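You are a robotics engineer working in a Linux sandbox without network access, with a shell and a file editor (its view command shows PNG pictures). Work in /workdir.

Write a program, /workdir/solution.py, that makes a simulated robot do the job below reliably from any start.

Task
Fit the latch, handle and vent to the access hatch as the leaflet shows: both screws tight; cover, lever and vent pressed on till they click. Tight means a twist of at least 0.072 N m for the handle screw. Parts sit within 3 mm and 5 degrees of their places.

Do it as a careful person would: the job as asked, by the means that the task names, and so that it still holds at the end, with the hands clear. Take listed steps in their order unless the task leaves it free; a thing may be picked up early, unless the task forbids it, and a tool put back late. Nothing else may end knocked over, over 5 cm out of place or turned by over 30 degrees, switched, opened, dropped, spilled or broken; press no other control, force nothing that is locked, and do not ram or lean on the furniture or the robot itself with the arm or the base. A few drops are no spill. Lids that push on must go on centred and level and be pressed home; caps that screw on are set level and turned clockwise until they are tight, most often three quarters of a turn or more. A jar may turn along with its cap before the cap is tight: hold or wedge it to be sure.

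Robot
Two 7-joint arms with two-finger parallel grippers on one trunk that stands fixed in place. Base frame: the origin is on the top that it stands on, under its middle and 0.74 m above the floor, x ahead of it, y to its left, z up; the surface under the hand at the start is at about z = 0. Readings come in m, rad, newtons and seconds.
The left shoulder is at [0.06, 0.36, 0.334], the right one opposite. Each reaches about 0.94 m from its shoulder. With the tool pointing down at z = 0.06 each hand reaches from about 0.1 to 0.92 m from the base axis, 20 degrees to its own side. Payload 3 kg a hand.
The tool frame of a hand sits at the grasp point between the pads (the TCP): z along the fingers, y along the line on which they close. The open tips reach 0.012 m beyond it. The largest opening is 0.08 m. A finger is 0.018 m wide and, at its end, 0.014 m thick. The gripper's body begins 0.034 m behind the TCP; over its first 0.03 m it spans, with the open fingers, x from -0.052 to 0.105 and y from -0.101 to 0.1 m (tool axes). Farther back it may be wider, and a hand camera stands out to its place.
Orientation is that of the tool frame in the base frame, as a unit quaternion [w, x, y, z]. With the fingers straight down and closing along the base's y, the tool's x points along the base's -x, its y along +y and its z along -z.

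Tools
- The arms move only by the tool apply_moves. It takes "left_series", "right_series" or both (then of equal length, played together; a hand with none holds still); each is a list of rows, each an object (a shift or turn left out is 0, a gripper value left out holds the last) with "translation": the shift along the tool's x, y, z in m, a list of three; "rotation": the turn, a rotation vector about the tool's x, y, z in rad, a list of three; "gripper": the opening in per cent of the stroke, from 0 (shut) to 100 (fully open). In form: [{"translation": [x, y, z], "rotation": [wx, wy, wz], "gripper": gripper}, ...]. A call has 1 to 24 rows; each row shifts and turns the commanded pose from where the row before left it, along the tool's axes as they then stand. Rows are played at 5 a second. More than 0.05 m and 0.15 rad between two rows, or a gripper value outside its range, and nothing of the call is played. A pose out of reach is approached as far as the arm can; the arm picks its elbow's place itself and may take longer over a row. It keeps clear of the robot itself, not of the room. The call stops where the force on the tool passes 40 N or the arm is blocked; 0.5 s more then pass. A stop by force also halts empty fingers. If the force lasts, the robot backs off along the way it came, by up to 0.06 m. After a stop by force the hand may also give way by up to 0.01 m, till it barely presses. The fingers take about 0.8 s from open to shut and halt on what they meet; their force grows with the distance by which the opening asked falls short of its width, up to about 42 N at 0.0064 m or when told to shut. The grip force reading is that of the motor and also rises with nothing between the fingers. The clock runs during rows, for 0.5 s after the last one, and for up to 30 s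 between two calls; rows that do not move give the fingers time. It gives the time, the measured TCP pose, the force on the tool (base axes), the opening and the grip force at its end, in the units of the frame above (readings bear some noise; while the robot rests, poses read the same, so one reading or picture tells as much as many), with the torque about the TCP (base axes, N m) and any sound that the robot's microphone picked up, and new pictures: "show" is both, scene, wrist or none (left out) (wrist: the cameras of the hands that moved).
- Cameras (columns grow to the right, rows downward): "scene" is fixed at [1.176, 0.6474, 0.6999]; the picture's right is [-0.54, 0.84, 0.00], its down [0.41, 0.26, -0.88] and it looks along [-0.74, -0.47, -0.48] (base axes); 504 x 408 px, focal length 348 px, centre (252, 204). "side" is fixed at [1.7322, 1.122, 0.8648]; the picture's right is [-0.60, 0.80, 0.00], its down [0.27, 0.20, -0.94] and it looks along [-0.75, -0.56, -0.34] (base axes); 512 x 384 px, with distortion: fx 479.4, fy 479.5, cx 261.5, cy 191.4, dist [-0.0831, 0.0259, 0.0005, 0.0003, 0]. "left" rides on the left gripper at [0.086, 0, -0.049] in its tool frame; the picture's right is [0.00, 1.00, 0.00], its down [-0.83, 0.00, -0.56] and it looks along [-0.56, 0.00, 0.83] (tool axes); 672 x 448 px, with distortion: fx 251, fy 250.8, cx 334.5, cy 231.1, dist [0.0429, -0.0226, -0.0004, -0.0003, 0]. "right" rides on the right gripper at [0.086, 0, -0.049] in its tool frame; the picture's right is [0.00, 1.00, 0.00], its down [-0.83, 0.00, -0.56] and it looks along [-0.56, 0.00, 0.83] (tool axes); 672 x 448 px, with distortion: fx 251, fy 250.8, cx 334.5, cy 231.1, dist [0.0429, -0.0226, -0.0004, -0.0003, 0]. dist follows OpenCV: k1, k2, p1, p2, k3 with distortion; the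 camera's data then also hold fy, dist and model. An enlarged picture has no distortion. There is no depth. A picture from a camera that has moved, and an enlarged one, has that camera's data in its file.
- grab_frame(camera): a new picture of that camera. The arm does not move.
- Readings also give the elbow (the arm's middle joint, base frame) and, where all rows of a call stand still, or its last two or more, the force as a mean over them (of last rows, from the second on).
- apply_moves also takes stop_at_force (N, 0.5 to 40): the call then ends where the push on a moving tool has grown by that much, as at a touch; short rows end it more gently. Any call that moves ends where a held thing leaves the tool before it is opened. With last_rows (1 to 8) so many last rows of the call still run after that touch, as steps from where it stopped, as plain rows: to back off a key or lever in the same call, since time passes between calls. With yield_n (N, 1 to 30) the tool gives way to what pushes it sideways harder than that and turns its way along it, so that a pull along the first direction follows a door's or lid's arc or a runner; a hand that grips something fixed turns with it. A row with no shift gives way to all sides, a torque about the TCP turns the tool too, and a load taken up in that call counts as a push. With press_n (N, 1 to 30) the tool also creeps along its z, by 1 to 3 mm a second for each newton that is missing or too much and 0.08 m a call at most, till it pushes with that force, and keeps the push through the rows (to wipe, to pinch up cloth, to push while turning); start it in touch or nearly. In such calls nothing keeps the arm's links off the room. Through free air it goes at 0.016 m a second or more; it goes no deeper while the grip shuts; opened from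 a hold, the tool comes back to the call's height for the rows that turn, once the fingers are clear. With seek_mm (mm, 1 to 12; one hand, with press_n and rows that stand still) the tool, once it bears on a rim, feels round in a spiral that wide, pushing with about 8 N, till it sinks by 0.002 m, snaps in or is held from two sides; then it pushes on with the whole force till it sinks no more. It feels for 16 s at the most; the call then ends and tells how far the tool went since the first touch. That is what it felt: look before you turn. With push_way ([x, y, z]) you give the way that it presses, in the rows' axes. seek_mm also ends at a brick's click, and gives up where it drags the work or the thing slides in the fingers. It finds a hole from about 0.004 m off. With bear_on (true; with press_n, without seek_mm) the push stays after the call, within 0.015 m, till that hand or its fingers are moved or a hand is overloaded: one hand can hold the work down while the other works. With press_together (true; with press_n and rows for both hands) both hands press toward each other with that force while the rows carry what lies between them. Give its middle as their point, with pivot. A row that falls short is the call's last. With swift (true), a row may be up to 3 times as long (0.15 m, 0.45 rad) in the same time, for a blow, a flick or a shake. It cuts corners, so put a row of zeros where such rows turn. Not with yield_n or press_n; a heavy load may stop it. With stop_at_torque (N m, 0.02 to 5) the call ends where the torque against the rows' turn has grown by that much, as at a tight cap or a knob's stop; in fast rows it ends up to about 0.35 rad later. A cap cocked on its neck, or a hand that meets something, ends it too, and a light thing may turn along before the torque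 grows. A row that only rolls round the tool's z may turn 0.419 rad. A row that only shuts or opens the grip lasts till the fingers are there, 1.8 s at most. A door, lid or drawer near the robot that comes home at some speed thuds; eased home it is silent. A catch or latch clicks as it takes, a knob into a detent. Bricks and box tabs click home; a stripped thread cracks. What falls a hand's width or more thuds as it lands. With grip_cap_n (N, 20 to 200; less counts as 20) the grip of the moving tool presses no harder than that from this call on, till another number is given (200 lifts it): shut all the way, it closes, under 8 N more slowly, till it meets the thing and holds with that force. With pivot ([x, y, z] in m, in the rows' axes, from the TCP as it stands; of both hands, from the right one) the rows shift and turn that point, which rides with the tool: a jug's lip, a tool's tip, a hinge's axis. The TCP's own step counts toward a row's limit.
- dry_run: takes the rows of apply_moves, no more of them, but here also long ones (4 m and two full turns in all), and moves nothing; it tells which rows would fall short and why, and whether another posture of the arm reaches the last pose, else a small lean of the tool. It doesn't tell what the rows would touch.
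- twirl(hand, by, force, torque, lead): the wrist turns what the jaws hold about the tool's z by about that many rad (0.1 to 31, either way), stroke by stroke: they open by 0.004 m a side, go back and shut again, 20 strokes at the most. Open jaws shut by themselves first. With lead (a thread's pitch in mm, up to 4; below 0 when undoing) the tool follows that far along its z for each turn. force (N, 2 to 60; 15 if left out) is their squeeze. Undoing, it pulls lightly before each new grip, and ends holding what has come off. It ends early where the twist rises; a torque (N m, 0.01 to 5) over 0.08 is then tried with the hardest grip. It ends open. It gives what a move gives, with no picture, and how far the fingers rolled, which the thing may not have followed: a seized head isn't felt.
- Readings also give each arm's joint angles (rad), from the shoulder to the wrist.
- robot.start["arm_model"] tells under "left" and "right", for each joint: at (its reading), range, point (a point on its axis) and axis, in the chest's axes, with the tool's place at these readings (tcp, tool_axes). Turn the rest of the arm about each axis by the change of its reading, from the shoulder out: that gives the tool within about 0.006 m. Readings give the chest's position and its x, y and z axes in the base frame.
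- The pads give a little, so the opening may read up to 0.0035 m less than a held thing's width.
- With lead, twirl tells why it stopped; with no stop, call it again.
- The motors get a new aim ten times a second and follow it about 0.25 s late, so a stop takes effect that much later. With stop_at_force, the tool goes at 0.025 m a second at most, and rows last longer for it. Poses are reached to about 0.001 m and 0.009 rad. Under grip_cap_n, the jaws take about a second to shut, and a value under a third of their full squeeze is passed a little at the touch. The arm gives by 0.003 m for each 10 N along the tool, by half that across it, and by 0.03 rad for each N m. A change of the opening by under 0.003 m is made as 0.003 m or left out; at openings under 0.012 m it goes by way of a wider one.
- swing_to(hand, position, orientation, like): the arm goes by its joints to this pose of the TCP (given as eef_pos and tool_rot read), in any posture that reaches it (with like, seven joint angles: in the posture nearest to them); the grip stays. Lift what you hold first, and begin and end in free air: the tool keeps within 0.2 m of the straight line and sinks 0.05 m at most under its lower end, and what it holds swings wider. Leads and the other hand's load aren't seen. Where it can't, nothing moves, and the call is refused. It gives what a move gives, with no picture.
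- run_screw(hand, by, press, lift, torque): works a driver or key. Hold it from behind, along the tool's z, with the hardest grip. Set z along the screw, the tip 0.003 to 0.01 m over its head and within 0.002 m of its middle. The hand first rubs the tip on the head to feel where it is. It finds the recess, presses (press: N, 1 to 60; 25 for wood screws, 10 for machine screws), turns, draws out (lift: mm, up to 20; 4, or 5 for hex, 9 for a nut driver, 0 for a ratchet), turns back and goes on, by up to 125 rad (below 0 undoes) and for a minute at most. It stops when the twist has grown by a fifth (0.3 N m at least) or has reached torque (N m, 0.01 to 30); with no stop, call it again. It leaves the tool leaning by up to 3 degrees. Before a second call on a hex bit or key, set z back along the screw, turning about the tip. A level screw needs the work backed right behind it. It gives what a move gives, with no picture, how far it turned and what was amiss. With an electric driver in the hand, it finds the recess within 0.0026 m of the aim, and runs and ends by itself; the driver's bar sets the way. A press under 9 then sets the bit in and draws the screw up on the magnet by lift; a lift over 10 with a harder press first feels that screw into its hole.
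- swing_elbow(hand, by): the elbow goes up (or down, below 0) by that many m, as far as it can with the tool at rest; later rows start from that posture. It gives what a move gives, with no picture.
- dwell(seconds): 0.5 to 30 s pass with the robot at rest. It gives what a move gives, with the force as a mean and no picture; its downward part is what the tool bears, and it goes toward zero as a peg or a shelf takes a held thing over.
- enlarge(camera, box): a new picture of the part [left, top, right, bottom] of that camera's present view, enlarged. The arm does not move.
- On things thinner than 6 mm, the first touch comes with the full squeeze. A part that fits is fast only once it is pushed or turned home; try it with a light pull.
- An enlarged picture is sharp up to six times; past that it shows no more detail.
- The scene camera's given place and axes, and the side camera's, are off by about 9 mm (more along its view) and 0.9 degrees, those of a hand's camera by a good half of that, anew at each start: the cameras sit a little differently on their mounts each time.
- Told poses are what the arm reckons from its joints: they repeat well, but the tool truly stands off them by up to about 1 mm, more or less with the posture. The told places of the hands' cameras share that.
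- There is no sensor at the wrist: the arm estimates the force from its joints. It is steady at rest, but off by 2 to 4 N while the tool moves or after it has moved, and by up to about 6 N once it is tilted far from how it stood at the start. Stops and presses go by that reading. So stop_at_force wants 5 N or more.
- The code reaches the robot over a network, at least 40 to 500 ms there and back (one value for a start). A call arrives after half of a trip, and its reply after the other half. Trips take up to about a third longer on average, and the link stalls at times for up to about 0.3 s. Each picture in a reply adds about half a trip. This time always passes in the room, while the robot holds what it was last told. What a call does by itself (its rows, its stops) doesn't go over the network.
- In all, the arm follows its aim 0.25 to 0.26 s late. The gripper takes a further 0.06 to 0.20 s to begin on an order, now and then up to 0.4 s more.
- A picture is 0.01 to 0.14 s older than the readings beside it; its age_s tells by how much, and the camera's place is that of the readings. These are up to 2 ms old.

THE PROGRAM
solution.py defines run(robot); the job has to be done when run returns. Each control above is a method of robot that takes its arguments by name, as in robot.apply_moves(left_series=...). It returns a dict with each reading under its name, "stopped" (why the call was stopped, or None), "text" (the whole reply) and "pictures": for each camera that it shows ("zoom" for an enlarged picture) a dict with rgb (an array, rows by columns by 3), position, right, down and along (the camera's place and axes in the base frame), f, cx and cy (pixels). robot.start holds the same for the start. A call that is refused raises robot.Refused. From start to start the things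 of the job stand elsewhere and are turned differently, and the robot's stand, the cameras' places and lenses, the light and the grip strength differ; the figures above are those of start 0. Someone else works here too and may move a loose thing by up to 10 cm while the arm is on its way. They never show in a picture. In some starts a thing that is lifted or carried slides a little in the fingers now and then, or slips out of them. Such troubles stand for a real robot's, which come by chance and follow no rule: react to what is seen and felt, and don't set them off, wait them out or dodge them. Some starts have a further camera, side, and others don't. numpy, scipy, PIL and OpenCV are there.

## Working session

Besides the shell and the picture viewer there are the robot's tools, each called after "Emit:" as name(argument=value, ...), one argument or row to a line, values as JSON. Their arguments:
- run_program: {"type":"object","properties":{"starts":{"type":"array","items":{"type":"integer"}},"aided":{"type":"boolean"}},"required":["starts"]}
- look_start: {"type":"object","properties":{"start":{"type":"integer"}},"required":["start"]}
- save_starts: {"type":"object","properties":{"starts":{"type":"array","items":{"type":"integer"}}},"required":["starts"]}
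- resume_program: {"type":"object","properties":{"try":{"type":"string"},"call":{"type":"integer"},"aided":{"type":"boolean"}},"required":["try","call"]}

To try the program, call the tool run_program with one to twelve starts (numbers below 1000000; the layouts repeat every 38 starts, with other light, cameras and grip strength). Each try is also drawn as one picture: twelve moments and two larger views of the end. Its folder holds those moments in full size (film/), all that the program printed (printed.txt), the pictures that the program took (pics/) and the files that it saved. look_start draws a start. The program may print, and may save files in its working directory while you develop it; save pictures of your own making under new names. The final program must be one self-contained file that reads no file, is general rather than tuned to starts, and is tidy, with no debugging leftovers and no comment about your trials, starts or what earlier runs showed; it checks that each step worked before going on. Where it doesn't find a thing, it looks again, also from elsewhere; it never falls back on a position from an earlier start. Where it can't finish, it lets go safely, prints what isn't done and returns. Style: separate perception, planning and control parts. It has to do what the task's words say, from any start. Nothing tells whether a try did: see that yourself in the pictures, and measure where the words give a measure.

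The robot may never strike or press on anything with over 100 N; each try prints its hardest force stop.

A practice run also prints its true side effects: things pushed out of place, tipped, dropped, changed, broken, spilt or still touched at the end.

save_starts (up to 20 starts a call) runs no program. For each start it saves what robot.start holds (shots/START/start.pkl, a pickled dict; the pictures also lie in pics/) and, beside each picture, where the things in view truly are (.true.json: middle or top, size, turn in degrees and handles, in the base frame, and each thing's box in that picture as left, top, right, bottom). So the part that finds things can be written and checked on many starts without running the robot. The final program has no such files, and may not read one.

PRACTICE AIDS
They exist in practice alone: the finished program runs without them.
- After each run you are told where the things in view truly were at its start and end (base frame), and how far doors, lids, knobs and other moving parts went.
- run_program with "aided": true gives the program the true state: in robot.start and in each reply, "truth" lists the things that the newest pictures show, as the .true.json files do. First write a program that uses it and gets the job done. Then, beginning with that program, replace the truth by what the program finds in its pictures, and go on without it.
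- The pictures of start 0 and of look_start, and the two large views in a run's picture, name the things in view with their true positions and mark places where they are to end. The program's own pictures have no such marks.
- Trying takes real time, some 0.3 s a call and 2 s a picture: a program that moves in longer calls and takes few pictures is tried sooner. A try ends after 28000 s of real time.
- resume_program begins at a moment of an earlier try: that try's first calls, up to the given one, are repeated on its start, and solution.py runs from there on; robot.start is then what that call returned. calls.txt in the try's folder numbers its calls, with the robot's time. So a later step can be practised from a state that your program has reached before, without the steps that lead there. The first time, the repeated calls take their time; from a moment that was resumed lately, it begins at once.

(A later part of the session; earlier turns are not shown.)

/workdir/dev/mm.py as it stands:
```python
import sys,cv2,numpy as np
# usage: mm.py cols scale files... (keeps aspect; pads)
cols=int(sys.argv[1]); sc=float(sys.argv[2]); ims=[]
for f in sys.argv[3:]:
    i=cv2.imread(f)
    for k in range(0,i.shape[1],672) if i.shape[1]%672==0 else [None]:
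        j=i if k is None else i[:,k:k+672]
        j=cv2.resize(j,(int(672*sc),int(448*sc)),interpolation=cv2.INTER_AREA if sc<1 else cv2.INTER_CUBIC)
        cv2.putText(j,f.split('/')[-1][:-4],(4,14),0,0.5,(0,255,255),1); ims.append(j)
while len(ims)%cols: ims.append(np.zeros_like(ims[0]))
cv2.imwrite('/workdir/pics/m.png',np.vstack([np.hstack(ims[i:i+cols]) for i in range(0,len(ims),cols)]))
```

```bash
cd /workdir; cat src/c_perception.py; sed -n 1,200p src/c_search.py
```

```text
# ======================================================================================
# Perception: pictures and model matching
# ======================================================================================

class Picture:
    """A picture without distortion. Its true place is the told one times the mount's error."""

    def __init__(self, data, mount=None):
        self.rgb = np.ascontiguousarray(data["rgb"])
        self.focal, self.centre = data["f"], np.array([data["cx"], data["cy"]])
        if "dist" in data:
            matrix = np.array([[data["f"], 0, data["cx"]], [0, data["fy"], data["cy"]], [0, 0, 1]])
            plain = np.array([[data["f"], 0, data["cx"]], [0, data["f"], data["cy"]], [0, 0, 1]])
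            self.rgb = cv2.undistort(self.rgb, matrix, np.array(data["dist"], float), None, plain)
        self.centre = self.centre - 0.5
        axes = Rotation.from_matrix(np.column_stack([data["right"], data["down"], data["along"]])).as_matrix()
        self.told = frame(data["position"], axes)
        self.mount = np.eye(4) if mount is None else mount
        self.size = np.array(self.rgb.shape[1::-1])
        self.in_the_way = []
        self.tones = cv2.GaussianBlur(tones_of(self.rgb), (0, 0), 0.7)

    @property
    def pose(self):
        return self.told @ self.mount

    def edges(self):
        return edge_pixels(self)

    def project(self, points, pose=None):
        local = apply(inverse(self.pose if pose is None else pose), points)
        depth = np.maximum(local[..., 2], 1e-3)
        return self.centre + self.focal * local[..., :2] / depth[..., None], depth

    def shows(self, pixels, margin=3):
        return np.all((pixels > margin) & (pixels < self.size - 1 - margin), -1)

    def ray(self, pixels):
        pixels = np.asarray(pixels, float)
        local = np.concatenate([(pixels - self.centre) / self.focal, np.ones(pixels.shape[:-1] + (1,))], -1)
        return unit(local) @ self.pose[:3, :3].T


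def tones_of(rgb):
    """Brightness and two hues on a logarithmic scale, so that steps do not depend on the light."""
    log = np.log(rgb.astype(np.float32) + 12)
    mixing = np.array([[0.3, 0.5, 0.2], [1, 0, -1], [-0.5, 1, -0.5]], np.float32)
    return log @ mixing.T


def sample(image, pixels):
    """The image's values at an array of pixels (..., 2)."""
    shape = pixels.shape[:-1]
    points = pixels.reshape(-1, 2).astype(np.float32)
    width = 1024
    padded = np.zeros((-(-max(len(points), 1) // width) * width, 2), np.float32)
    padded[:len(points)] = points
    values = cv2.remap(image, padded.reshape(-1, width, 2), None, cv2.INTER_LINEAR, borderMode=cv2.BORDER_REPLICATE)
    return values.reshape((-1,) + image.shape[2:])[:len(points)].reshape(shape + image.shape[2:])


def hidden(points, eye, solids, grow=0.0):
    """Which points are hidden from the eye. Unless it is grown, a solid does not hide what lies in it."""
    blocked = np.zeros(len(points), bool)
    if not len(points):
        return blocked
    middle = points.mean(0)
    spread = np.linalg.norm(points - middle, axis=1).max()
    sight = eye - middle
    for is_round, pose, half in solids:
        offset = pose[:3, 3] - middle
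        nearest = np.clip(offset @ sight / (sight @ sight), 0, 1) * sight
        if np.linalg.norm(offset - nearest) > spread + np.linalg.norm(half) + grow:
            continue
        start = (points - pose[:3, 3]) @ pose[:3, :3]
        way = (eye - points) @ pose[:3, :3]
        way[np.abs(way) < 1e-9] = 1e-9
        size = half + grow
        ends = np.sort([(-size - start) / way, (size - start) / way], 0)
        enter, leave = ends[0].max(1), ends[1].min(1)
        if is_round:
            a, b = np.sum(way[:, :2] ** 2, 1), np.sum(start[:, :2] * way[:, :2], 1)
            root = np.sqrt(np.maximum(b * b - a * (np.sum(start[:, :2] ** 2, 1) - size[0] ** 2), 0))
            enter, leave = np.maximum(enter, (-b - root) / a), np.minimum(leave, (-b + root) / a)
        crossing = (enter < leave) & (leave > 0) & (enter < 1)
        blocked |= crossing if grow else crossing & ~is_inside(is_round, half + 0.3 * MM, start)
    return blocked


def visible_edges(shape, eye):
    """The edge points seen from an eye in the shape's frame: points, tangents, darker sides, weights."""
    points, tangents, first, second, darker, radius = shape.columns()
    sight = unit(eye - points)
    facing_first, facing_second = np.sum(sight * first, 1), np.sum(sight * second, 1)
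    outline = facing_first * facing_second < 0
    across = unit(np.cross(tangents, sight))
    across *= np.sign(np.sum(across * (first + second), 1))[:, None]
    points = points + radius[:, None] * np.where(outline[:, None], across, unit(first + second))
    crease = np.select([radius < 1.1 * MM, radius < 2.2 * MM], [1.0, 0.3], 0.0)
    weights = np.where(outline, 1.0, crease * (facing_first > 0.12) * (facing_second > 0))
    weights = weights * np.linalg.norm(np.cross(tangents, sight), axis=1)
    keep = weights > 0.05
    keep[keep] = ~hidden(points[keep], eye, shape.solids)
    return points[keep], tangents[keep], darker[keep], weights[keep]


class EdgeMatches:
    """For each edge point of a shape that a picture shows, the picture's edges near it."""

    FAINT = 0.022

    def __init__(self, picture, camera, shape, pose, reach, blockers):
        eye = camera[:3, 3]
        points, tangents, darker, weights = visible_edges(shape, apply(inverse(pose), eye))
        points, tangents, darker = apply(pose, points), tangents @ pose[:3, :3].T, darker @ pose[:3, :3].T
        pixels, depth = picture.project(points, camera)
        keep = picture.shows(pixels)
        keep[keep] = ~hidden(points[keep], eye, blockers, -0.5 * MM)
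        keep[keep] = ~hidden(points[keep], eye, picture.in_the_way, 0.8 * MM)
        self.share = weights[keep].sum() / max(weights.sum(), 1e-9)
        self.points, self.weights, self.pixels = points[keep], weights[keep], pixels[keep]
        self.scale = picture.focal / (np.median(depth[keep]) if keep.any() else 1.0)
        along = unit(picture.project(self.points + tangents[keep] * 1e-4, camera)[0] - self.pixels)
        self.normals = along[:, ::-1] * (-1, 1)
        toward_dark = picture.project(self.points + darker[keep] * 1e-4, camera)[0] - self.pixels
        polarity = np.sign(np.sum(toward_dark * self.normals, 1)) * np.any(darker[keep] != 0, 1)
        axial = -np.sum(self.normals * (self.pixels - picture.centre), 1) / picture.focal
        self.slopes = np.column_stack([self.normals, axial]) @ camera[:3, :3].T * (picture.focal / depth[keep])[:, None]
        self.find_edges(picture, along, polarity, max(reach * self.scale, 3.0),
                        np.clip(shape.spacing * self.scale / 4, 0.7, 3.0))

    def find_edges(self, picture, along, polarity, reach, width):
        steps = np.arange(-math.ceil(reach) - 2, math.ceil(reach) + 3, dtype=float)
        lines = self.pixels[:, None] + steps[:, None] * self.normals[:, None]
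        profile = sum(sample(picture.tones, lines + side * width * along[:, None]) for side in (-1, 0, 1)) / 3
        slope = (profile[:, 2:] - profile[:, :-2]) / 2
        strength = np.linalg.norm(slope, axis=2)
        strength[slope[:, :, 0] * polarity[:, None] > 0] = 0
        before, peak, after = strength[:, :-2], strength[:, 1:-1], strength[:, 2:]
        is_peak = (peak > before) & (peak >= after) & picture.shows(lines[:, 2:-2], 1)
        self.offsets = steps[2:-2] + np.where(is_peak, (before - after) / np.minimum(
            2 * (before + after - 2 * peak), -1e-9), 0)
        self.strength = np.where(is_peak, peak, 0)
        self.belief = self.strength ** 2 / (self.strength ** 2 + self.FAINT ** 2)

    def pull(self, expected, blur):
        """Where each point's edge most likely lies, and how sure that is."""
        near = self.belief * np.exp(-0.5 * ((self.offsets - expected[:, None]) / blur) ** 2)
        votes = near * np.sqrt(self.strength) + 1e-12
        best = near.max(1)
        return np.sum(votes * self.offsets, 1) / votes.sum(1), best / (best + 0.15)

    def support(self, blur):
        """The weighted count of the points that have an edge at their place, and of all points."""
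        best = np.max(self.belief * np.exp(-0.5 * (self.offsets / blur) ** 2), 1)
        return float(best @ self.weights), float(self.weights.sum())


def twist_slopes(matches, pivot):
    """How the matches' pixels move with a shift and a turn about the pivot, in the pivot's axes."""
    axes = pivot[:3, :3]
    return np.hstack([matches.slopes @ axes, np.cross(matches.points - pivot[:3, 3], matches.slopes) @ axes])


def twisted(pivot, twist):
    """The motion that a twist about the pivot stands for."""
    return pivot @ frame(twist[:3], rotation_of(twist[3:])) @ inverse(pivot)


def spread(x, y, z, roll, pitch, yaw):
    """How far a pose may be off: three shifts in millimetres and three turns in degrees."""
    return np.maximum([x * MM, y * MM, z * MM, roll * DEG, pitch * DEG, yaw * DEG], 1e-6)


class Fit:
    """Refines a shape's pose on pictures, and with mount_spread also the error of the camera's mount.

    The pose moves about the pivot, as far as its spread allows. Each place from which the
    pictures were taken may be off by what the arm's readings are.
    """

    ARM_ERROR = spread(0.4, 0.4, 0.4, 0.05, 0.05, 0.05)
    FINEST = 0.15 * MM
    # The edge points of one picture err together, so they count as no more than so many.
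    INDEPENDENT = 16

    def __init__(self, pictures, shape, pose, pose_spread, reach, blockers=(), pivot=None, mount_spread=None, start=0):
        self.pictures, self.shape, self.blockers, self.first_pose = pictures, shape, blockers, pose
        self.pivot = frame(apply(pose, shape.corners().mean(0))) if pivot is None else pivot
        places = [tuple(np.round(p.told[:3, 3] / (3 * MM))) for p in pictures]
        self.stations = [sorted(set(places)).index(place) for place in places]
        count = len(set(places))
        spreads = [pose_spread, np.full(6, 1e-6) if mount_spread is None else mount_spread]
        self.stiffness = np.concatenate(spreads + [self.ARM_ERROR if count > 1 else np.full(6, 1e-6)] * count) ** -2.0
        self.state = np.zeros(len(self.stiffness))
        self.state[:6] = start
        self.information = np.diag(self.stiffness)
        while reach > 0.5 * MM:
            self.improve(reach, reach / 2.5)
            reach /= 2.5
        self.improve(0.5 * MM, 0.4 * MM)
        final = self.matches(1 * MM)
        counts = np.array([m.support(max(1.0, 0.35 * MM * m.scale)) for m in final])
        found, self.count = counts.sum(0)
        self.score, self.evidence = found / max(self.count, 8), found - 0.5 * self.count
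        self.share = max(m.share for m in final)
        self.merit = self.score * min(1.0, 0.4 + self.share)

    @property
    def pose(self):
        return twisted(self.pivot, self.state[:6]) @ self.first_pose

    @property
    def mount_change(self):
        return twisted(np.eye(4), self.state[6:12])

    def camera(self, index):
        own = self.state[12 + 6 * self.stations[index]:][:6]
        return self.pictures[index].pose @ self.mount_change @ twisted(np.eye(4), own)

    def matches(self, reach):
        return [EdgeMatches(p, self.camera(i), self.shape, self.pose, reach, self.blockers)
                for i, p in enumerate(self.pictures)]

    def improve(self, reach, next_reach):
        matches = self.matches(reach)
        slopes = []
        for i, m in enumerate(matches):
            rows = np.zeros((len(m.points), len(self.state)))
            rows[:, :6] = twist_slopes(m, moved(self.pivot, self.pivot[:3, :3] @ self.state[:3]))
            rows[:, 6:12] = rows[:, 12 + 6 * self.stations[i]:][:, :6] = -twist_slopes(m, self.camera(i))
            slopes.append(rows)
        step = np.zeros(len(self.state))
        for blur in np.geomspace(reach / 2, max(next_reach / 2.5, self.FINEST), 5):
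            self.information, pull = np.diag(self.stiffness), -self.stiffness * self.state
            for m, rows in zip(matches, slopes):
                width = max(blur * m.scale, 1.0)
                target, sure = m.pull(rows @ step, width)
                weights = sure * m.weights * min(1.0, self.INDEPENDENT / max(m.weights.sum(), 1)) / (0.6 * width) ** 2
                self.information += rows.T @ (rows * weights[:, None])
                pull += rows.T @ (weights * target)
            step = np.linalg.solve(self.information, pull)
        self.state += step


# ======================================================================================
# Perception: searching the bench
# ======================================================================================

def edge_pixels(picture):
    """The pixels on edges, with a second pixel further along the edge, and how plain each edge is."""
    across, down = (cv2.Sobel(picture.tones, cv2.CV_32F, *order, scale=1 / 8) for order in ((1, 0), (0, 1)))
    xx, yy, xy = np.sum(across * across, 2), np.sum(down * down, 2), np.sum(across * down, 2)
    strength = np.sqrt((xx + yy) / 2 + np.hypot((xx - yy) / 2, xy))
    rows, columns = np.nonzero(strength > 0.014)
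    angles = np.arctan2(2 * xy[rows, columns], (xx - yy)[rows, columns]) / 2
    pixels, normals = np.column_stack([columns, rows]), np.column_stack([np.cos(angles), np.sin(angles)])
    peak = strength[rows, columns]
    keep = (peak >= sample(strength, pixels + normals)) & (peak > sample(strength, pixels - normals))
    keep &= picture.shows(pixels)
    return pixels[keep], (pixels + normals[:, ::-1] * (-1, 1))[keep], (peak ** 2 / (peak ** 2 + 0.045 ** 2))[keep]


def unexplained_edges(picture, known):
    """The picture's edge pixels without those that belong to the known shapes at their poses."""
    pixels, further, belief = picture.edges
    drawn = np.zeros((*picture.size[::-1], 2), np.float32)
    for shape, pose in known:
        points, tangents, _, _ = visible_edges(shape, apply(inverse(pose), place_of(picture.pose)))
        (starts, depth), (ends, _) = (picture.project(apply(pose, points + side * shape.spacing * tangents))
                                      for side in (-0.6, 0.6))
        for i in np.nonzero(picture.shows(starts, -20))[0]:
            cv2.line(drawn, starts[i].round().astype(int), ends[i].round().astype(int),
                     unit(ends[i] - starts[i]).tolist(), max(3, round(2.5 * MM * picture.focal / depth[i])))
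    keep = np.abs(np.sum(drawn[pixels[:, 1], pixels[:, 0]] * (further - pixels), 1)) < 0.95
    return pixels[keep], further[keep], belief[keep]


def outline_of(solid):
    shape = Shape()
    shape.solids = [solid]
    return shape.corners()


class EdgeMap:
    """The edges of several pictures laid onto level planes over a patch, sorted by their direction.

    Edges at a plane's height fall together in all pictures. The patch is given in the origin's axes.
    """

    DIRECTIONS = 8
    LAYER = 4 * MM

    def __init__(self, pictures, origin, patch, cell, known=()):
        self.pictures, self.origin, self.cell = pictures, origin, cell
        self.known = [solid for shape, pose in known for solid in shape.placed(pose)]
        self.edges = [unexplained_edges(picture, known) for picture in pictures]
        self.low = np.array(patch[0], float)
        self.size = np.ceil((patch[1] - self.low) / cell).astype(int) + 1
        self.grid = np.stack(np.meshgrid(*(np.arange(n) for n in self.size)), -1) * cell + self.low
        self.layers = {}

    def cells(self, picture, directions, height):
        """Where rays from the camera meet the plane."""
        eye = apply(inverse(self.origin), place_of(picture.pose))
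        ways = directions @ self.origin[:3, :3]
        return (eye[:2] + ways[:, :2] * (height - eye[2]) / np.minimum(ways[:, 2:], -0.05) - self.low) / self.cell

    def seen(self, picture, height):
        """Which cells of the plane a picture shows."""
        def paint(directions, value):
            hull = cv2.convexHull(self.cells(picture, directions, height).astype(np.float32))
            cv2.fillConvexPoly(mask, np.round(hull * 8).astype(np.int32), value, shift=3)

        mask = np.zeros(self.size[::-1], np.uint8)
        paint(picture.ray(np.array([(0, 0), (1, 0), (1, 1), (0, 1)]) * (picture.size - 9) + 4), 1)
        for solid in [*self.known, *picture.in_the_way]:
            corners = outline_of(solid)
            if corners[:, 2].max() > height + 1 * MM:
                corners[:, 2] = np.maximum(corners[:, 2], height)
                paint(unit(corners - place_of(picture.pose)), 0)
        return cv2.erode(mask, np.ones((3, 3), np.uint8))

    def layer(self, index):
        if index not in self.layers:
            height = index * self.LAYER
            total = np.zeros((*self.size[::-1], self.DIRECTIONS), np.float32)
            count = np.zeros(self.size[::-1], np.float32)
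            for picture, (pixels, further, belief) in zip(self.pictures, self.edges):
                mask = self.seen(picture, height)
                x, y, w, h = cv2.boundingRect(mask)
                if w * h:
                    at, to = (self.cells(picture, picture.ray(p), height) - (x, y) for p in (pixels, further))
                    keep = np.all((at > 0) & (at < (w - 1, h - 1)), 1)
                    angles = np.arctan2(*(to - at)[keep].T[::-1]) * self.DIRECTIONS / math.pi
                    columns, rows = np.round(at[keep]).astype(int).T
                    found = np.zeros((h, w, self.DIRECTIONS), np.float32)
                    for near in (np.floor(angles), np.floor(angles) + 1):
                        np.maximum.at(found, (rows, columns, near.astype(int) % self.DIRECTIONS),
                                      (belief[keep] * np.minimum(2 - 2 * np.abs(angles - near), 1)).astype(np.float32))
                    found = 0.3 * found + 0.7 * cv2.dilate(found, np.ones((3, 3), np.uint8))
                    total[y:y + h, x:x + w] += found * mask[y:y + h, x:x + w, None]
                    count += mask
            mean = total / (count[..., None] + 0.4)
            clutter = cv2.blur(mean.mean(2), (9, 9))
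            self.layers[index] = np.ascontiguousarray((mean - clutter[..., None]).transpose(2, 0, 1))
        return self.layers[index]

    def scores(self, points, tangents, weights):
        """How well edge points match the map, for each cell that their origin may lie over."""
        scores = np.zeros(self.size[::-1], np.float32)
        directions = np.round(np.arctan2(tangents[:, 1], tangents[:, 0]) * self.DIRECTIONS / math.pi).astype(int)
        steps = np.round(points / (self.cell, self.cell, self.LAYER)).astype(int)
        w, h = self.size
        for (x, y, z), direction, weight in zip(steps, directions % self.DIRECTIONS, weights / weights.sum()):
            into = scores[max(-y, 0):h - max(y, 0), max(-x, 0):w - max(x, 0)]
            cv2.scaleAdd(self.layer(z)[direction, max(y, 0):h + min(y, 0), max(x, 0):w + min(x, 0)], weight, into, into)
        return scores

    def search(self, shape, pose, yaws, allowed, count=1, most=48):
        """The best places of a shape that lies like the pose over the origin, turned by any of the yaws."""
        points, tangents, _, weights = visible_edges(shape, apply(inverse(pose), (0.01, 0.02, 3)))
        chosen = np.unique(np.linspace(0, len(points) - 1, most).round().astype(int))
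        points, tangents, weights = apply(pose, points[chosen]), tangents[chosen] @ pose[:3, :3].T, weights[chosen]
        best, best_yaw = np.full(self.size[::-1], -1, np.float32), np.zeros(self.size[::-1], np.float32)
        for yaw in yaws:
            rotation = rotations(EZ, yaw)
            scores = self.scores(points @ rotation.T, tangents @ rotation.T, weights)
            best_yaw[scores > best] = yaw
            np.maximum(best, scores, out=best)
        return self.peaks(best, best_yaw, pose, allowed, count)

    def peaks(self, best, best_yaw, pose, allowed, count):
        best, found = np.where(allowed, best, np.float32(-1)), []
        for _ in range(count):
            _, score, _, cell = cv2.minMaxLoc(best)
            x, y = self.low + np.array(cell) * self.cell
            found.append((score, self.origin @ flat(x, y, 0, best_yaw[cell[::-1]]) @ pose))
            cv2.circle(best, cell, round(14 * MM / self.cell), -1, -1)
        return found

    def spots(self, height):
        """How much each cell of a plane stands out from its surroundings, in all pictures that show it."""
        total, count = np.zeros((2, *self.size[::-1]), np.float32)
        width = 2 * round(13 * MM / self.cell) + 1
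        for picture in self.pictures:
            mask = self.seen(picture, height)
            x, y, w, h = cv2.boundingRect(mask)
            if w * h:
                points = np.dstack([self.grid[y:y + h, x:x + w], np.full((h, w), height)])
                tones = sample(picture.tones, picture.project(apply(self.origin, points))[0])
                levels = np.clip((tones - (2, -1, -1)) * (70, 110, 110), 0, 255)
                step = (levels - cv2.medianBlur(levels.astype(np.uint8), width)) / (70, 110, 110)
                contrast = np.clip(-step[..., 1] / 0.3, 0, 0.75) + np.clip(np.abs(step[..., 0]) / 0.9, 0, 0.6)
                total[y:y + h, x:x + w] += np.minimum(contrast, 1) * mask[y:y + h, x:x + w]
                count += mask
        return total / (count + 0.3)

    def search_screws(self, level, allowed, count):
        """The best places of spots that look like a screw lying at that level."""
        spots = cv2.GaussianBlur(self.spots(level + 3 * MM), (0, 0), 0.6 * MM / self.cell)
        lying = SCREW.lying(SCREW.ups[0], 0, 0, 0, level)
        axis = unit(lying[:3, 2] * (1, 1, 0))
        basis = np.array([axis, np.cross(EZ, axis)]) * MM

        def mean_at(rotation, places):
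            steps = np.round(np.array(places) @ basis @ rotation.T / self.cell).astype(int) + margin
            return sum(padded[y:y + self.size[1], x:x + self.size[0]] for x, y, _ in steps) / len(places)

        margin = round(22 * MM / self.cell)
        padded = np.pad(spots, margin)
        best, best_yaw = np.full((2, *self.size[::-1]), -1, np.float32)
        for yaw in np.arange(36) * 10 * DEG:
            rotation = rotations(EZ, yaw)
            inner = [mean_at(rotation, [(x + dx, 0) for dx in (-2.5, 0, 2.5)]) for x in (-8.5, 0, 8)]
            head = mean_at(rotation, [(10.5, -3.2), (10.5, 3.2)]) - mean_at(rotation, [(-10.5, -3.6), (-10.5, 3.6)])
            ends = [mean_at(rotation, [(side * x, y) for x in (17, 19) for y in (-1, 1)]) for side in (-1, 1)]
            sides = [mean_at(rotation, [(x, side * 7.5) for x in (-11, -6, -1, 4)]) for side in (-1, 1)]
            scores = (0.5 * np.min(inner, 0) + 0.5 * np.mean(inner, 0) + 0.2 * head
                      - 0.7 * np.max(ends, 0) - 0.35 * sum(sides))
            best_yaw[scores > best] = yaw
            np.maximum(best, scores, out=best)
        return self.peaks(best, best_yaw, lying, allowed, count)


def yellow_places(picture):
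    """Where the yellow blobs of a picture would be if they were the driver's grip, with their sizes."""
    tones, eye = picture.tones, place_of(picture.pose)
    yellow = ((tones[..., 1] - np.median(tones[..., 1]) > 0.75) & (tones[..., 2] > 0.3)).astype(np.uint8)
    _, _, boxes, centres = cv2.connectedComponentsWithStats(cv2.morphologyEx(yellow, cv2.MORPH_CLOSE, np.ones((5, 5))))
    for area, ray in zip(boxes[1:, cv2.CC_STAT_AREA], picture.ray(centres[1:])):
        distance = (0.17 - eye[2]) / min(ray[2], -0.2)
        size = area * (distance / picture.focal) ** 2 * (ray @ picture.pose[:3, 2]) ** 3
        if area > 40 and 600 * MM ** 2 < size < 8000 * MM ** 2:
            yield area, eye + ray * distance


def find_bench(picture, near):
    """The score and the pose of the holders, with the driver near a place."""
    edges = EdgeMap([picture], shift(near[0], near[1]), np.array([[-0.5, -0.5], [0.5, 0.5]]), 4 * MM)
    return edges.search(LANDMARKS, np.eye(4), np.arange(180) * 2 * DEG, np.linalg.norm(edges.grid, axis=-1) < 0.07,
                        most=150)[0]
```

```bash
cd /workdir; cut -c1-230 runs/027_start105/log.txt | sed -n 1,110p; tail -c 1800 runs/027_start105/printed.txt
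```

```text
STEP 0 find the hatch and the parts real 0
  #44 t72 SURVEY left mount [-3.2 0.3 -5.3][0.0 0.2 0.1] missing []
 ck 1 call 44
STEP 1 fit the latch real 99
  #48 t92 1 confirm latch s0.86 sh1.00 d [0.3 -0.6 0.1][-0.1 0.1 -0.1]
  #48 t92 TAKE latch lean 8 open 28  tcp [0.0 44.0 16.6]
  #50 t96 2 glance latch s0.91 sh1.00 d [-0.1 0.5 0.3][-0.0 0.0 0.1]
  #55 t106 3 measure_load latch s0.86 sh0.92 d [-0.3 -0.1 0.9][0.2 -0.0 -0.2]
  #55 t106 gap 19.4
  #57 t109 4 measure_load latch s0.86 sh0.92 d [0.1 0.1 0.1][-0.2 -0.1 0.1]
  #58 t109 5 refit_hatch hatch s0.89 sh0.10 d [0.7 0.9 -0.0][0.0 0.0 0.1]
  #60 t112 6 measure_load latch s0.85 sh0.92 d [-0.3 0.0 0.1][-0.1 -0.2 0.0]
  #61 t112 7 refit_hatch hatch s0.88 sh0.07 d [0.1 0.5 -0.0][0.0 -0.0 0.2]
  #63 t119 LETGO latch lean 7 F [0.3 1.5 -0.5] at [-62.3 64.6 22.4][0.1 0.0 -0.1]
  #74 t138 8 refit_hatch hatch s0.91 sh0.27 d [-0.7 -1.4 -0.0][0.0 0.0 -0.2]
  #74 t138 9 inspect latch s0.89 sh0.53 d [-0.4 0.6 -0.9][-0.7 0.0 0.1]
 ck 2 call 74
STEP 2 fit the spindle real 163
  #79 t147 10 confirm spindle s0.76 sh0.77 d [0.0 0.4 0.1][-0.1 0.1 1.6]
  #79 t147 TAKE spindle lean 23 open 16  tcp [0.0 1.1 29.8]
  #84 t160 11 glance spindle s0.83 sh0.79 d [0.4 -0.0 0.4][0.0 -0.0 -3.0]
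  #89 t169 12 measure_load spindle s0.89 sh0.72 d [0.4 -0.2 -1.0][1.1 1.8 2.1]
  #89 t169 gap 7.9
REFUSED swing_to {'hand': '', 'position': [0.466, 0.155, 0.145], 'orientation': [0.153, 0.677, 0.706, -0.145], 'like': [0.438, 0.056, 0.004, 2.591, 0.945, 0.464, -1.938]} from [1.843, -0.754, -1.248, 2.885, 2.192, -0.469, -3.278] 
REFUSED swing_to {'hand': '', 'position': [0.464, 0.197, 0.242], 'orientation': [0.35, 0.643, 0.681, -0.008], 'like': [1.14, -0.349, -0.622, 2.738, 1.568, -0.002, -2.608]} from [1.843, -0.754, -1.248, 2.885, 2.192, -0.469, -3.278]
REFUSED swing_to {'hand': '', 'position': [0.466, 0.155, 0.145], 'orientation': [0.153, 0.677, 0.706, -0.145], 'like': [0.438, 0.056, 0.004, 2.591, 0.945, 0.464, -1.938]} from [1.574, -0.499, -1.028, 2.641, 1.833, -0.213, -2.978] 
  #92 t178 13 measure_load spindle s0.83 sh0.72 d [-0.6 0.1 0.3][-0.1 -1.1 -0.1]
  #93 t178 14 refit_hatch hatch s0.79 sh0.38 d [-0.4 0.3 -0.0][0.0 0.0 -0.1]
  #95 t180 15 measure_load spindle s0.85 sh0.72 d [-0.1 -0.0 0.0][-0.3 -0.0 -0.5]
  #96 t180 16 refit_hatch hatch s0.80 sh0.41 d [0.4 0.1 -0.0][0.0 0.0 0.0]
  #98 t186 REPLY row 14 (left hand): touch as was asked; the commanded pose n  z 83.8 F [-0.6 1.2 4.5]
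  #98 t186 LETGO spindle lean 23 F [-0.6 1.2 4.5] at [-60.9 37.7 54.8][0.0 -0.1 0.2]
  #104 t196 17 refit_hatch hatch s0.94 sh0.27 d [-0.2 -0.6 -0.0][0.0 0.0 -0.1]
  #104 t196 18 inspect spindle s0.89 sh0.64 d [0.9 1.2 2.6][-0.0 0.1 1.4]
 ck 3 call 104
STEP 3 fit the cassette real 232
  #108 t203 19 confirm cassette s0.86 sh1.00 d [0.3 -0.4 -0.1][-0.0 -0.1 -0.7]
  #108 t203 TAKE cassette lean 0 open 32  tcp [0.0 0.0 17.2]
  #111 t208 20 glance cassette s0.77 sh1.00 d [0.6 -0.5 -0.3][-0.0 0.0 -0.1]
  #116 t219 21 measure_load cassette s0.81 sh0.79 d [-0.8 -0.1 -0.1][0.0 0.8 -0.0]
  #116 t219 gap 22.3
  #118 t222 22 measure_load cassette s0.78 sh0.79 d [-0.1 -0.0 0.1][-0.0 -0.0 0.0]
  #119 t222 23 refit_hatch hatch s0.82 sh0.41 d [0.0 0.2 -0.0][0.0 -0.0 0.0]
  #121 t224 24 measure_load cassette s0.77 sh0.79 d [0.0 -0.0 0.0][0.1 0.1 -0.0]
  #122 t224 25 refit_hatch hatch s0.84 sh0.41 d [-0.0 0.1 -0.0][0.0 -0.0 0.0]
  #124 t230 LETGO cassette lean 1 F [0.4 1.4 2.6] at [-61.9 37.5 51.7][0.3 0.0 -30.1]
  #130 t240 26 refit_hatch hatch s0.87 sh0.29 d [0.1 -0.2 -0.0][0.0 0.0 -0.1]
  #130 t240 27 inspect cassette s0.80 sh0.86 d [-0.1 -0.1 5.8][13.8 -2.1 0.1]
Trouble while trying to fit the cassette: the cassette is 0.1 mm beside its seat and 5.8 mm out of it.
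  #132 t242 28 locate_hatch hatch s0.87 sh0.98 d [-0.5 0.4 0.0][0.0 0.0 0.0]
  #136 t248 29 refit_hatch hatch s0.87 sh0.30 d [0.3 -0.4 -0.0][0.0 0.0 -0.0]
  #136 t248 30 inspect cassette s0.82 sh0.86 d [-0.2 0.1 5.8][15.6 -1.3 -0.8]
  #140 t254 31 confirm cassette s0.47 sh0.89 d [-0.1 -0.3 -0.2][-0.0 0.2 -0.5]
  #140 t254 32 confirm cassette s0.78 sh0.64 d [0.9 -0.2 0.8][0.7 1.2 0.2]
  #140 t254 MAKEWAY cassette False
  #140 t254 PARK rose plate
  #144 t266 33 confirm plate s0.90 sh1.00 d [0.4 -0.4 0.2][-0.0 -0.0 -0.0]
  #144 t266 TAKE rose plate lean 7 open 60  tcp [0.0 -1.3 14.8]
  #147 t271 34 glance plate s0.91 sh1.00 d [0.1 0.3 0.5][-0.0 0.0 0.2]
  #152 t282 35 measure_load plate s0.87 sh0.92 d [-0.9 0.0 0.5][0.0 -0.1 0.1]
  #152 t282 gap 51.5
  #154 t285 36 measure_load plate s0.86 sh0.92 d [-0.0 0.0 0.0][-0.1 0.2 0.0]
  #156 t289 LETGO rose plate lean 7 F [0.7 0.9 -0.7] at [29.9 185.6 1.0][0.3 -0.3 179.8]
  #158 t293 DRAG [235.3 24.7 -0.0][0.0 0.0 -0.0] -> [340.3 24.6 -0.0][-0.0 -0.0 -0.0]
  #161 t296 37 refit_hatch hatch s0.95 sh0.24 d [-0.1 -0.3 0.0][0.0 0.0 0.1]
  #168 t313 38 locate_hatch hatch s0.87 sh0.96 d [-1.0 -0.4 0.0][0.0 0.0 0.1]
  #172 t319 39 confirm cassette s0.31 sh0.90 d [-0.4 2.1 0.1][-0.0 0.1 -0.0]
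  #172 t319 40 confirm cassette s0.33 sh0.52 d [-0.1 -2.5 -1.6][-3.1 -0.1 1.0]
  #180 t334 41 locate_hatch hatch s0.85 sh0.99 d [-0.2 0.3 0.0][0.0 0.0 -0.0]
  #210 t386 42 confirm cassette s0.31 sh1.00 d [0.1 -0.7 0.0][0.0 -0.1 -0.7]
  #210 t386 43 confirm cassette s0.39 sh1.00 d [0.1 -0.6 1.0][2.0 1.2 -0.9]
  #214 t392 44 confirm cassette s0.36 sh0.95 d [-0.7 -1.8 -0.2][0.2 0.0 -2.4]
  #214 t392 45 confirm cassette s0.42 sh0.67 d [0.7 -2.4 -4.0][-10.0 -5.1 -0.8]
  #216 t395 46 locate_hatch hatch s0.88 sh1.00 d [-0.1 -0.1 0.0][0.0 -0.0 -0.0]
  #249 t453 47 confirm cassette s0.34 sh1.00 d [-3.1 0.2 0.0][0.0 0.4 -0.7]
  #249 t453 48 confirm cassette s0.37 sh1.00 d [-1.2 0.3 -0.5][-0.1 0.6 0.3]
Trouble while trying to fit the cassette: the cassette was not found.
  #253 t459 49 locate_hatch hatch s0.83 sh0.98 d [-0.0 0.0 0.0][0.0 0.0 0.1]
  #280 t504 50 review plate s0.81 sh1.00 d [-0.1 1.0 0.1][-0.2 0.0 0.2]
  #280 t504 51 review screw s0.68 sh1.00 d [0.1 0.4 0.0][-0.0 0.1 -1.6]
  #280 t504 52 review screw s0.65 sh1.00 d [-1.1 0.5 0.0][0.0 -0.0 -4.7]
  #280 t504 53 review cover s0.77 sh1.00 d [0.7 -0.1 -0.0][0.1 0.2 0.0]
  #280 t504 54 review lever s0.63 sh1.00 d [-0.2 0.2 -0.1][0.1 -0.0 0.1]
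  #280 t504 55 review vent s0.86 sh1.00 d [0.1 -0.2 0.0][-0.1 0.0 -0.9]
  #289 t523 56 locate_hatch hatch s0.88 sh1.00 d [0.2 -0.0 0.0][0.0 -0.0 -0.1]
  #317 t576 57 locate_hatch hatch s0.85 sh0.99 d [-0.3 -0.0 0.0][0.0 0.0 0.0]
  #347 t629 58 confirm cassette s0.32 sh1.00 d [0.0 -0.3 -0.1][-0.0 -0.2 -0.7]
  #347 t629 59 confirm cassette s0.39 sh0.94 d [-0.6 -0.7 -1.1][-3.6 1.1 -1.1]
Trouble while trying to fit the cassette: the cassette was not found.
  #349 t632 60 locate_hatch hatch s0.88 sh0.94 d [0.2 -0.1 -0.0][0.0 0.0 0.1]
  #358 t648 61 locate_hatch hatch s0.79 sh0.99 d [-0.0 0.4 0.0][0.0 0.0 -0.1]
  #390 t711 62 confirm cassette s0.19 sh1.00 d [2.4 -0.1 -0.0][0.0 -0.0 1.8]
  #390 t711 63 confirm cassette s0.30 sh1.00 d [-2.0 -2.6 4.1][1.6 -14.7 -1.1]
  #396 t724 64 confirm cassette s0.27 sh1.00 d [4.6 -0.7 0.0][-0.0 -0.0 -1.1]
  #396 t724 65 confirm cassette s0.29 sh1.00 d [3.6 -4.5 1.4][0.5 -12.7 -1.2]
  #398 t728 66 locate_hatch hatch s0.83 sh0.99 d [-0.0 -0.1 0.0][0.0 0.0 0.0]
  #431 t802 67 confirm cassette s0.29 sh1.00 d [-0.3 1.3 -0.1][-0.0 -0.9 -1.2]
  #431 t802 68 confirm cassette s0.24 sh1.00 d [-0.6 -0.8 0.9][0.0 9.3 0.5]
Trouble while trying to fit the cassette: the cassette was not found.
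  #434 t808 69 locate_hatch hatch s0.83 sh0.96 d [0.1 -0.4 0.0][0.0 0.0 -0.0]
  #461 t852 70 review plate s0.80 sh1.00 d [-0.1 1.1 0.0][-0.1 0.0 0.3]
  #461 t852 71 review screw s0.75 sh1.00 d [0.1 0.5 0.0][-0.0 0.1 -1.5]
  #461 t852 72 review screw s0.65 sh1.00 d [-1.3 0.6 0.1][-0.0 0.0 -5.4]
  #461 t852 73 review cover s0.76 sh1.00 d [0.6 0.1 -0.0][0.1 0.2 -0.0]
  #461 t852 74 review lever s0.63 sh1.00 d [-0.1 0.4 -0.1][0.1 -0.2 0.1]
  #461 t852 75 review vent s0.85 sh1.00 d [-0.1 -0.2 0.0][-0.1 -0.0 -0.6]
  #472 t876 76 confirm cassette s0.21 sh0.81 d [-0.1 0.0 -0.0][-0.0 -0.0 0.4]
  #472 t876 77 confirm cassette s0.40 sh0.54 d [-4.4 -8.1 0.1][-13.9 14.1 5.0]
  #474 t879 78 locate_hatch hatch s0.87 sh0.99 d [-0.1 -0.2 0.0][0.0 0.0 0.1]
  #505 t934 79 confirm cassette s0.12 sh1.00 d [-0.2 1.0 0.0][0.0 -0.0 0.8]
T fit the cassette: the cassette is 0.1 mm beside its seat and 5.8 mm out of it.
T fit the cassette: the cassette was not found.
T fit the cassette: the cassette was not found.
T fit the cassette: the cassette was not found.
T fit the cassette: the cassette was not found.
T fit the cassette: the cassette was not found.
GAVE UP fit the cassette
END real 1209 calls 616 t 1131.4
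```

```bash
cd /workdir; python3 dev/mm.py 2 0.9 runs/027_start105/my/027_* runs/027_start105/my/018_* runs/027_start105/my/039_*; sed -n 200,400p src/c_search.py
```

```text
def refine_bench(pictures, bench, known):
    edges = EdgeMap(pictures, bench, np.array([[-0.12, -0.1], [0.16, 0.28]]), 2 * MM, known)
    _, pose = edges.search(HOLDERS, np.eye(4), np.arange(-6, 6, 0.7) * DEG, np.linalg.norm(edges.grid, axis=-1) < 0.05,
                           most=200)[0]
    return Fit(pictures, HOLDERS, pose, spread(3, 3, 0, 0, 0, 1), 3 * MM, edges.known)


MOUNT_SPREAD = spread(4, 4, 9, 0.5, 0.5, 0.5)


def find_hatch(pictures, bench, patch, known):
    """The best fit of the hatch, for a camera whose mount may still be off."""
    edges = EdgeMap(pictures, bench, patch, 4 * MM, known)
    _, pose = edges.search(HATCH.shape, np.eye(4), np.arange(180) * 2 * DEG, True, most=120)[0]
    return max((Fit(pictures, HATCH.shape, pose @ turn(EZ, half), spread(8, 8, 0, 0, 0, 3), reach, edges.known,
                    mount_spread=MOUNT_SPREAD) for half in (0, math.pi) for reach in (16 * MM, 30 * MM)),
               key=lambda fit: fit.score)


def calibrate(far, near, mount, hatch, blockers):
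    """Sets the mount that the pictures share so that all of them agree on the hatch. Gives the last fit."""
    best, random = (None, None), np.random.default_rng(1)
    for attempt in range(8):
        mount[:] = mount if attempt == 0 else twisted(np.eye(4), random.normal(0, MOUNT_SPREAD * (attempt > 1)))
        pose = hatch
        for pictures, reach in ((far, 25), (far, 10), (far + near, 6), (far + near, 2)):
            fit = Fit(pictures, HATCH.shape, pose, spread(5, 5, 0, 0, 0, 2), reach * MM, blockers,
                      mount_spread=MOUNT_SPREAD)
            mount[:], pose = mount @ fit.mount_change, fit.pose
        if best[0] is None or fit.score > best[0].score:
            best = fit, mount.copy()
        if fit.score > 0.82:
            break
    mount[:] = best[1]
    return best[0]


def best_fit(pictures, shape, poses, pose_spread, reach, blockers, restarts=0, pivot=None, worth="merit"):
    """The best fit from any of the poses, tried again so many times from near the first or the best one."""
    def fit_from(pose, reach, start=0):
        points = apply(pose, shape.corners())
        showing = [picture for picture in pictures if picture.shows(picture.project(points)[0]).mean() > 0.25]
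        return Fit(showing or pictures, shape, pose, pose_spread, reach, blockers, pivot, start=start)

    worth, random = operator.attrgetter(worth), np.random.default_rng(1)
    best = max((fit_from(pose, reach) for pose in poses), key=worth)
    for attempt in range(restarts):
        aside = random.normal(0, 0.6 * pose_spread) * (attempt > 1)
        if attempt % 2:
            best = max(best, fit_from(poses[0], reach / 2, aside), key=worth)
        else:
            best = max(best, fit_from(best.first_pose, reach / (1 + attempt % 4), best.state[:6] + aside), key=worth)
    return best


def fit_held_screw(picture, poses, closing, blockers):
    """Finds the head of a pinched screw first, and then how far the shank has swung about it."""
    def pivot_of(pose):
        top = apply(pose, SCREW_TOP)
        return frame(top, axes_from(top - place_of(picture.pose), closing))

    def best_of(twists, poses, reach):
        starts = [twisted(pivot_of(pose), twist) @ pose for pose in poses for twist in twists]
        return best_fit([picture], SCREW.shape, starts, spread(1, 0.7, 0.2, 4, 8, 4), reach, blockers, 0,
                        pivot_of(poses[0]), "evidence")

    fit = best_of([(x * MM, y * MM, 0, 0, 0, 0) for x in np.arange(-3, 3.1, 0.75) for y in (-0.6, 0, 0.6)], poses, 1.2 * MM)
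    swung = best_of([(0, 0, 0, 0, pitch * DEG, 0) for pitch in range(-48, 49, 6)], [fit.pose], 1.2 * MM)
    return swung if swung.evidence > fit.evidence + 1 else fit


def attitudes(kind, thorough):
    """The ways a part may lie: its upward side, how high it is propped up, and whether it rests flat."""
    if kind is LEVER:
        rolled = [rotations(EX, roll * DEG) @ rotations(EY, pitch * DEG) @ EZ
                  for pitch in (0, -13, 13) for roll in (0, 65, 90, 115, 180, -65, -90, -115)]
        return ([(up, 0, False) for up in rolled] + [(up, 12 * MM, False) for up in rolled[:8]]
                + [(up, sunk * MM, False) for up in rolled[::8] for sunk in (-14, -28)])
    found = [(up, 0, True) for up in kind.ups[:None if thorough else 1]]
    if thorough and kind is not SCREW:
        arounds = [0] if kind.is_round else np.arange(0, 360 / kind.turns, 45) * DEG
        found += [(bearing(around, slant * DEG), 0, False) for around in arounds for slant in (15, 30, 50, 75, 130, 155)]
    return found


def search_part(kind, pictures, bench, patch, known, levels, thorough):
    """Fits of the part at the likeliest places in a patch of the bench, the best first.

    Each level is a height and a test of the places at which a part can lie at that height.
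    """
    cell = 1 * MM if kind is SCREW else np.clip(kind.radius / 18, 1.5 * MM, 3 * MM)
    edges, found = EdgeMap(pictures, bench, patch, cell, known), []
    places = apply(bench, np.dstack([edges.grid, np.zeros(edges.size[::-1])]))
    for height, can_lie in levels:
        allowed = can_lie(places)
        if kind is SCREW:
            found += [(score, pose, True) for score, pose in edges.search_screws(height, allowed, 4)]
            continue
        for up, raised, is_flat in attitudes(kind, thorough):
            period = 2 * math.pi / (kind.turns if abs(up[2]) == 1 else 1)
            yaws = [0] if kind.is_round and abs(up[2]) == 1 else np.arange(0, period, 1.6 * cell / kind.radius)
            found += [(score, pose, is_flat) for score, pose in edges.search(
                kind.shape, kind.lying(up, 0, 0, 0, height + raised), yaws, allowed, 2 if is_flat else 1)]
    fits = []
    for score, pose, is_flat in sorted(found, key=lambda item: -item[0])[:12]:
        if score > (0.35 if kind is SCREW else 0.2):
            fit = best_fit(pictures, kind.shape, [pose], LYING_SPREAD if is_flat else PROPPED_SPREAD,
                           (3 if is_flat else 8) * MM, edges.known)
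            fit.is_flat, fit.merit = is_flat, fit.merit + (score - 0.6 if kind is SCREW else 0.03 * is_flat)
            fits.append(fit)
    return sorted(fits, key=lambda fit: -fit.merit)


LYING_SPREAD = spread(2, 2, 0.2, 0.3, 0.3, 4)
PROPPED_SPREAD = spread(5, 5, 5, 14, 14, 7)
STANDING_SPREAD = spread(2, 2, 0.5, 2, 2, 8)
GLANCE_SPREAD = spread(1, 1, 0.7, 0, 0, 3)
SEATED_SPREAD = spread(1.5, 1.5, 3, 2, 2, 2)
NUDGED_SPREAD = spread(2, 2, 1, 5, 3, 8)
SLID_SPREAD = spread(5, 0.5, 5, 3, 12, 3)
HELD_SPREAD = collections.defaultdict(lambda: spread(1, 0.3, 0.7, 0.5, 1, 1), {
    LEVER: spread(1, 0.4, 1, 2, 2, 2), SPINDLE: spread(1, 0.3, 0.7, 1, 2, 2)})


def resting_like(world, kind, pose):
    """The poses near the given one in which a part rests flat on the bench or on the hatch."""
    middle, up = apply(pose, kind.middle), pose[2, :3]
    spin = turn(EZ, math.atan2(up[1], up[0]) if kind.is_round and abs(up[2]) < 0.7 else 0)
    pose = pose @ spin
    up = max(kind.ups[:1] if kind is SCREW else kind.ups, key=lambda up: up @ pose[2, :3])
    plain = kind.lying(up, *middle[:2], 0, HATCH_TOP if apply(pose, kind.corners)[:, 2].min() > 0.04 else 0)
    yaw = yaw_of(pose @ inverse(plain))
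    turns = (0, 15, -15, 180) if kind is SCREW else (0,)
    return [frame(middle) @ turn(EZ, yaw + angle * DEG) @ frame(-middle) @ plain for angle in turns]
```

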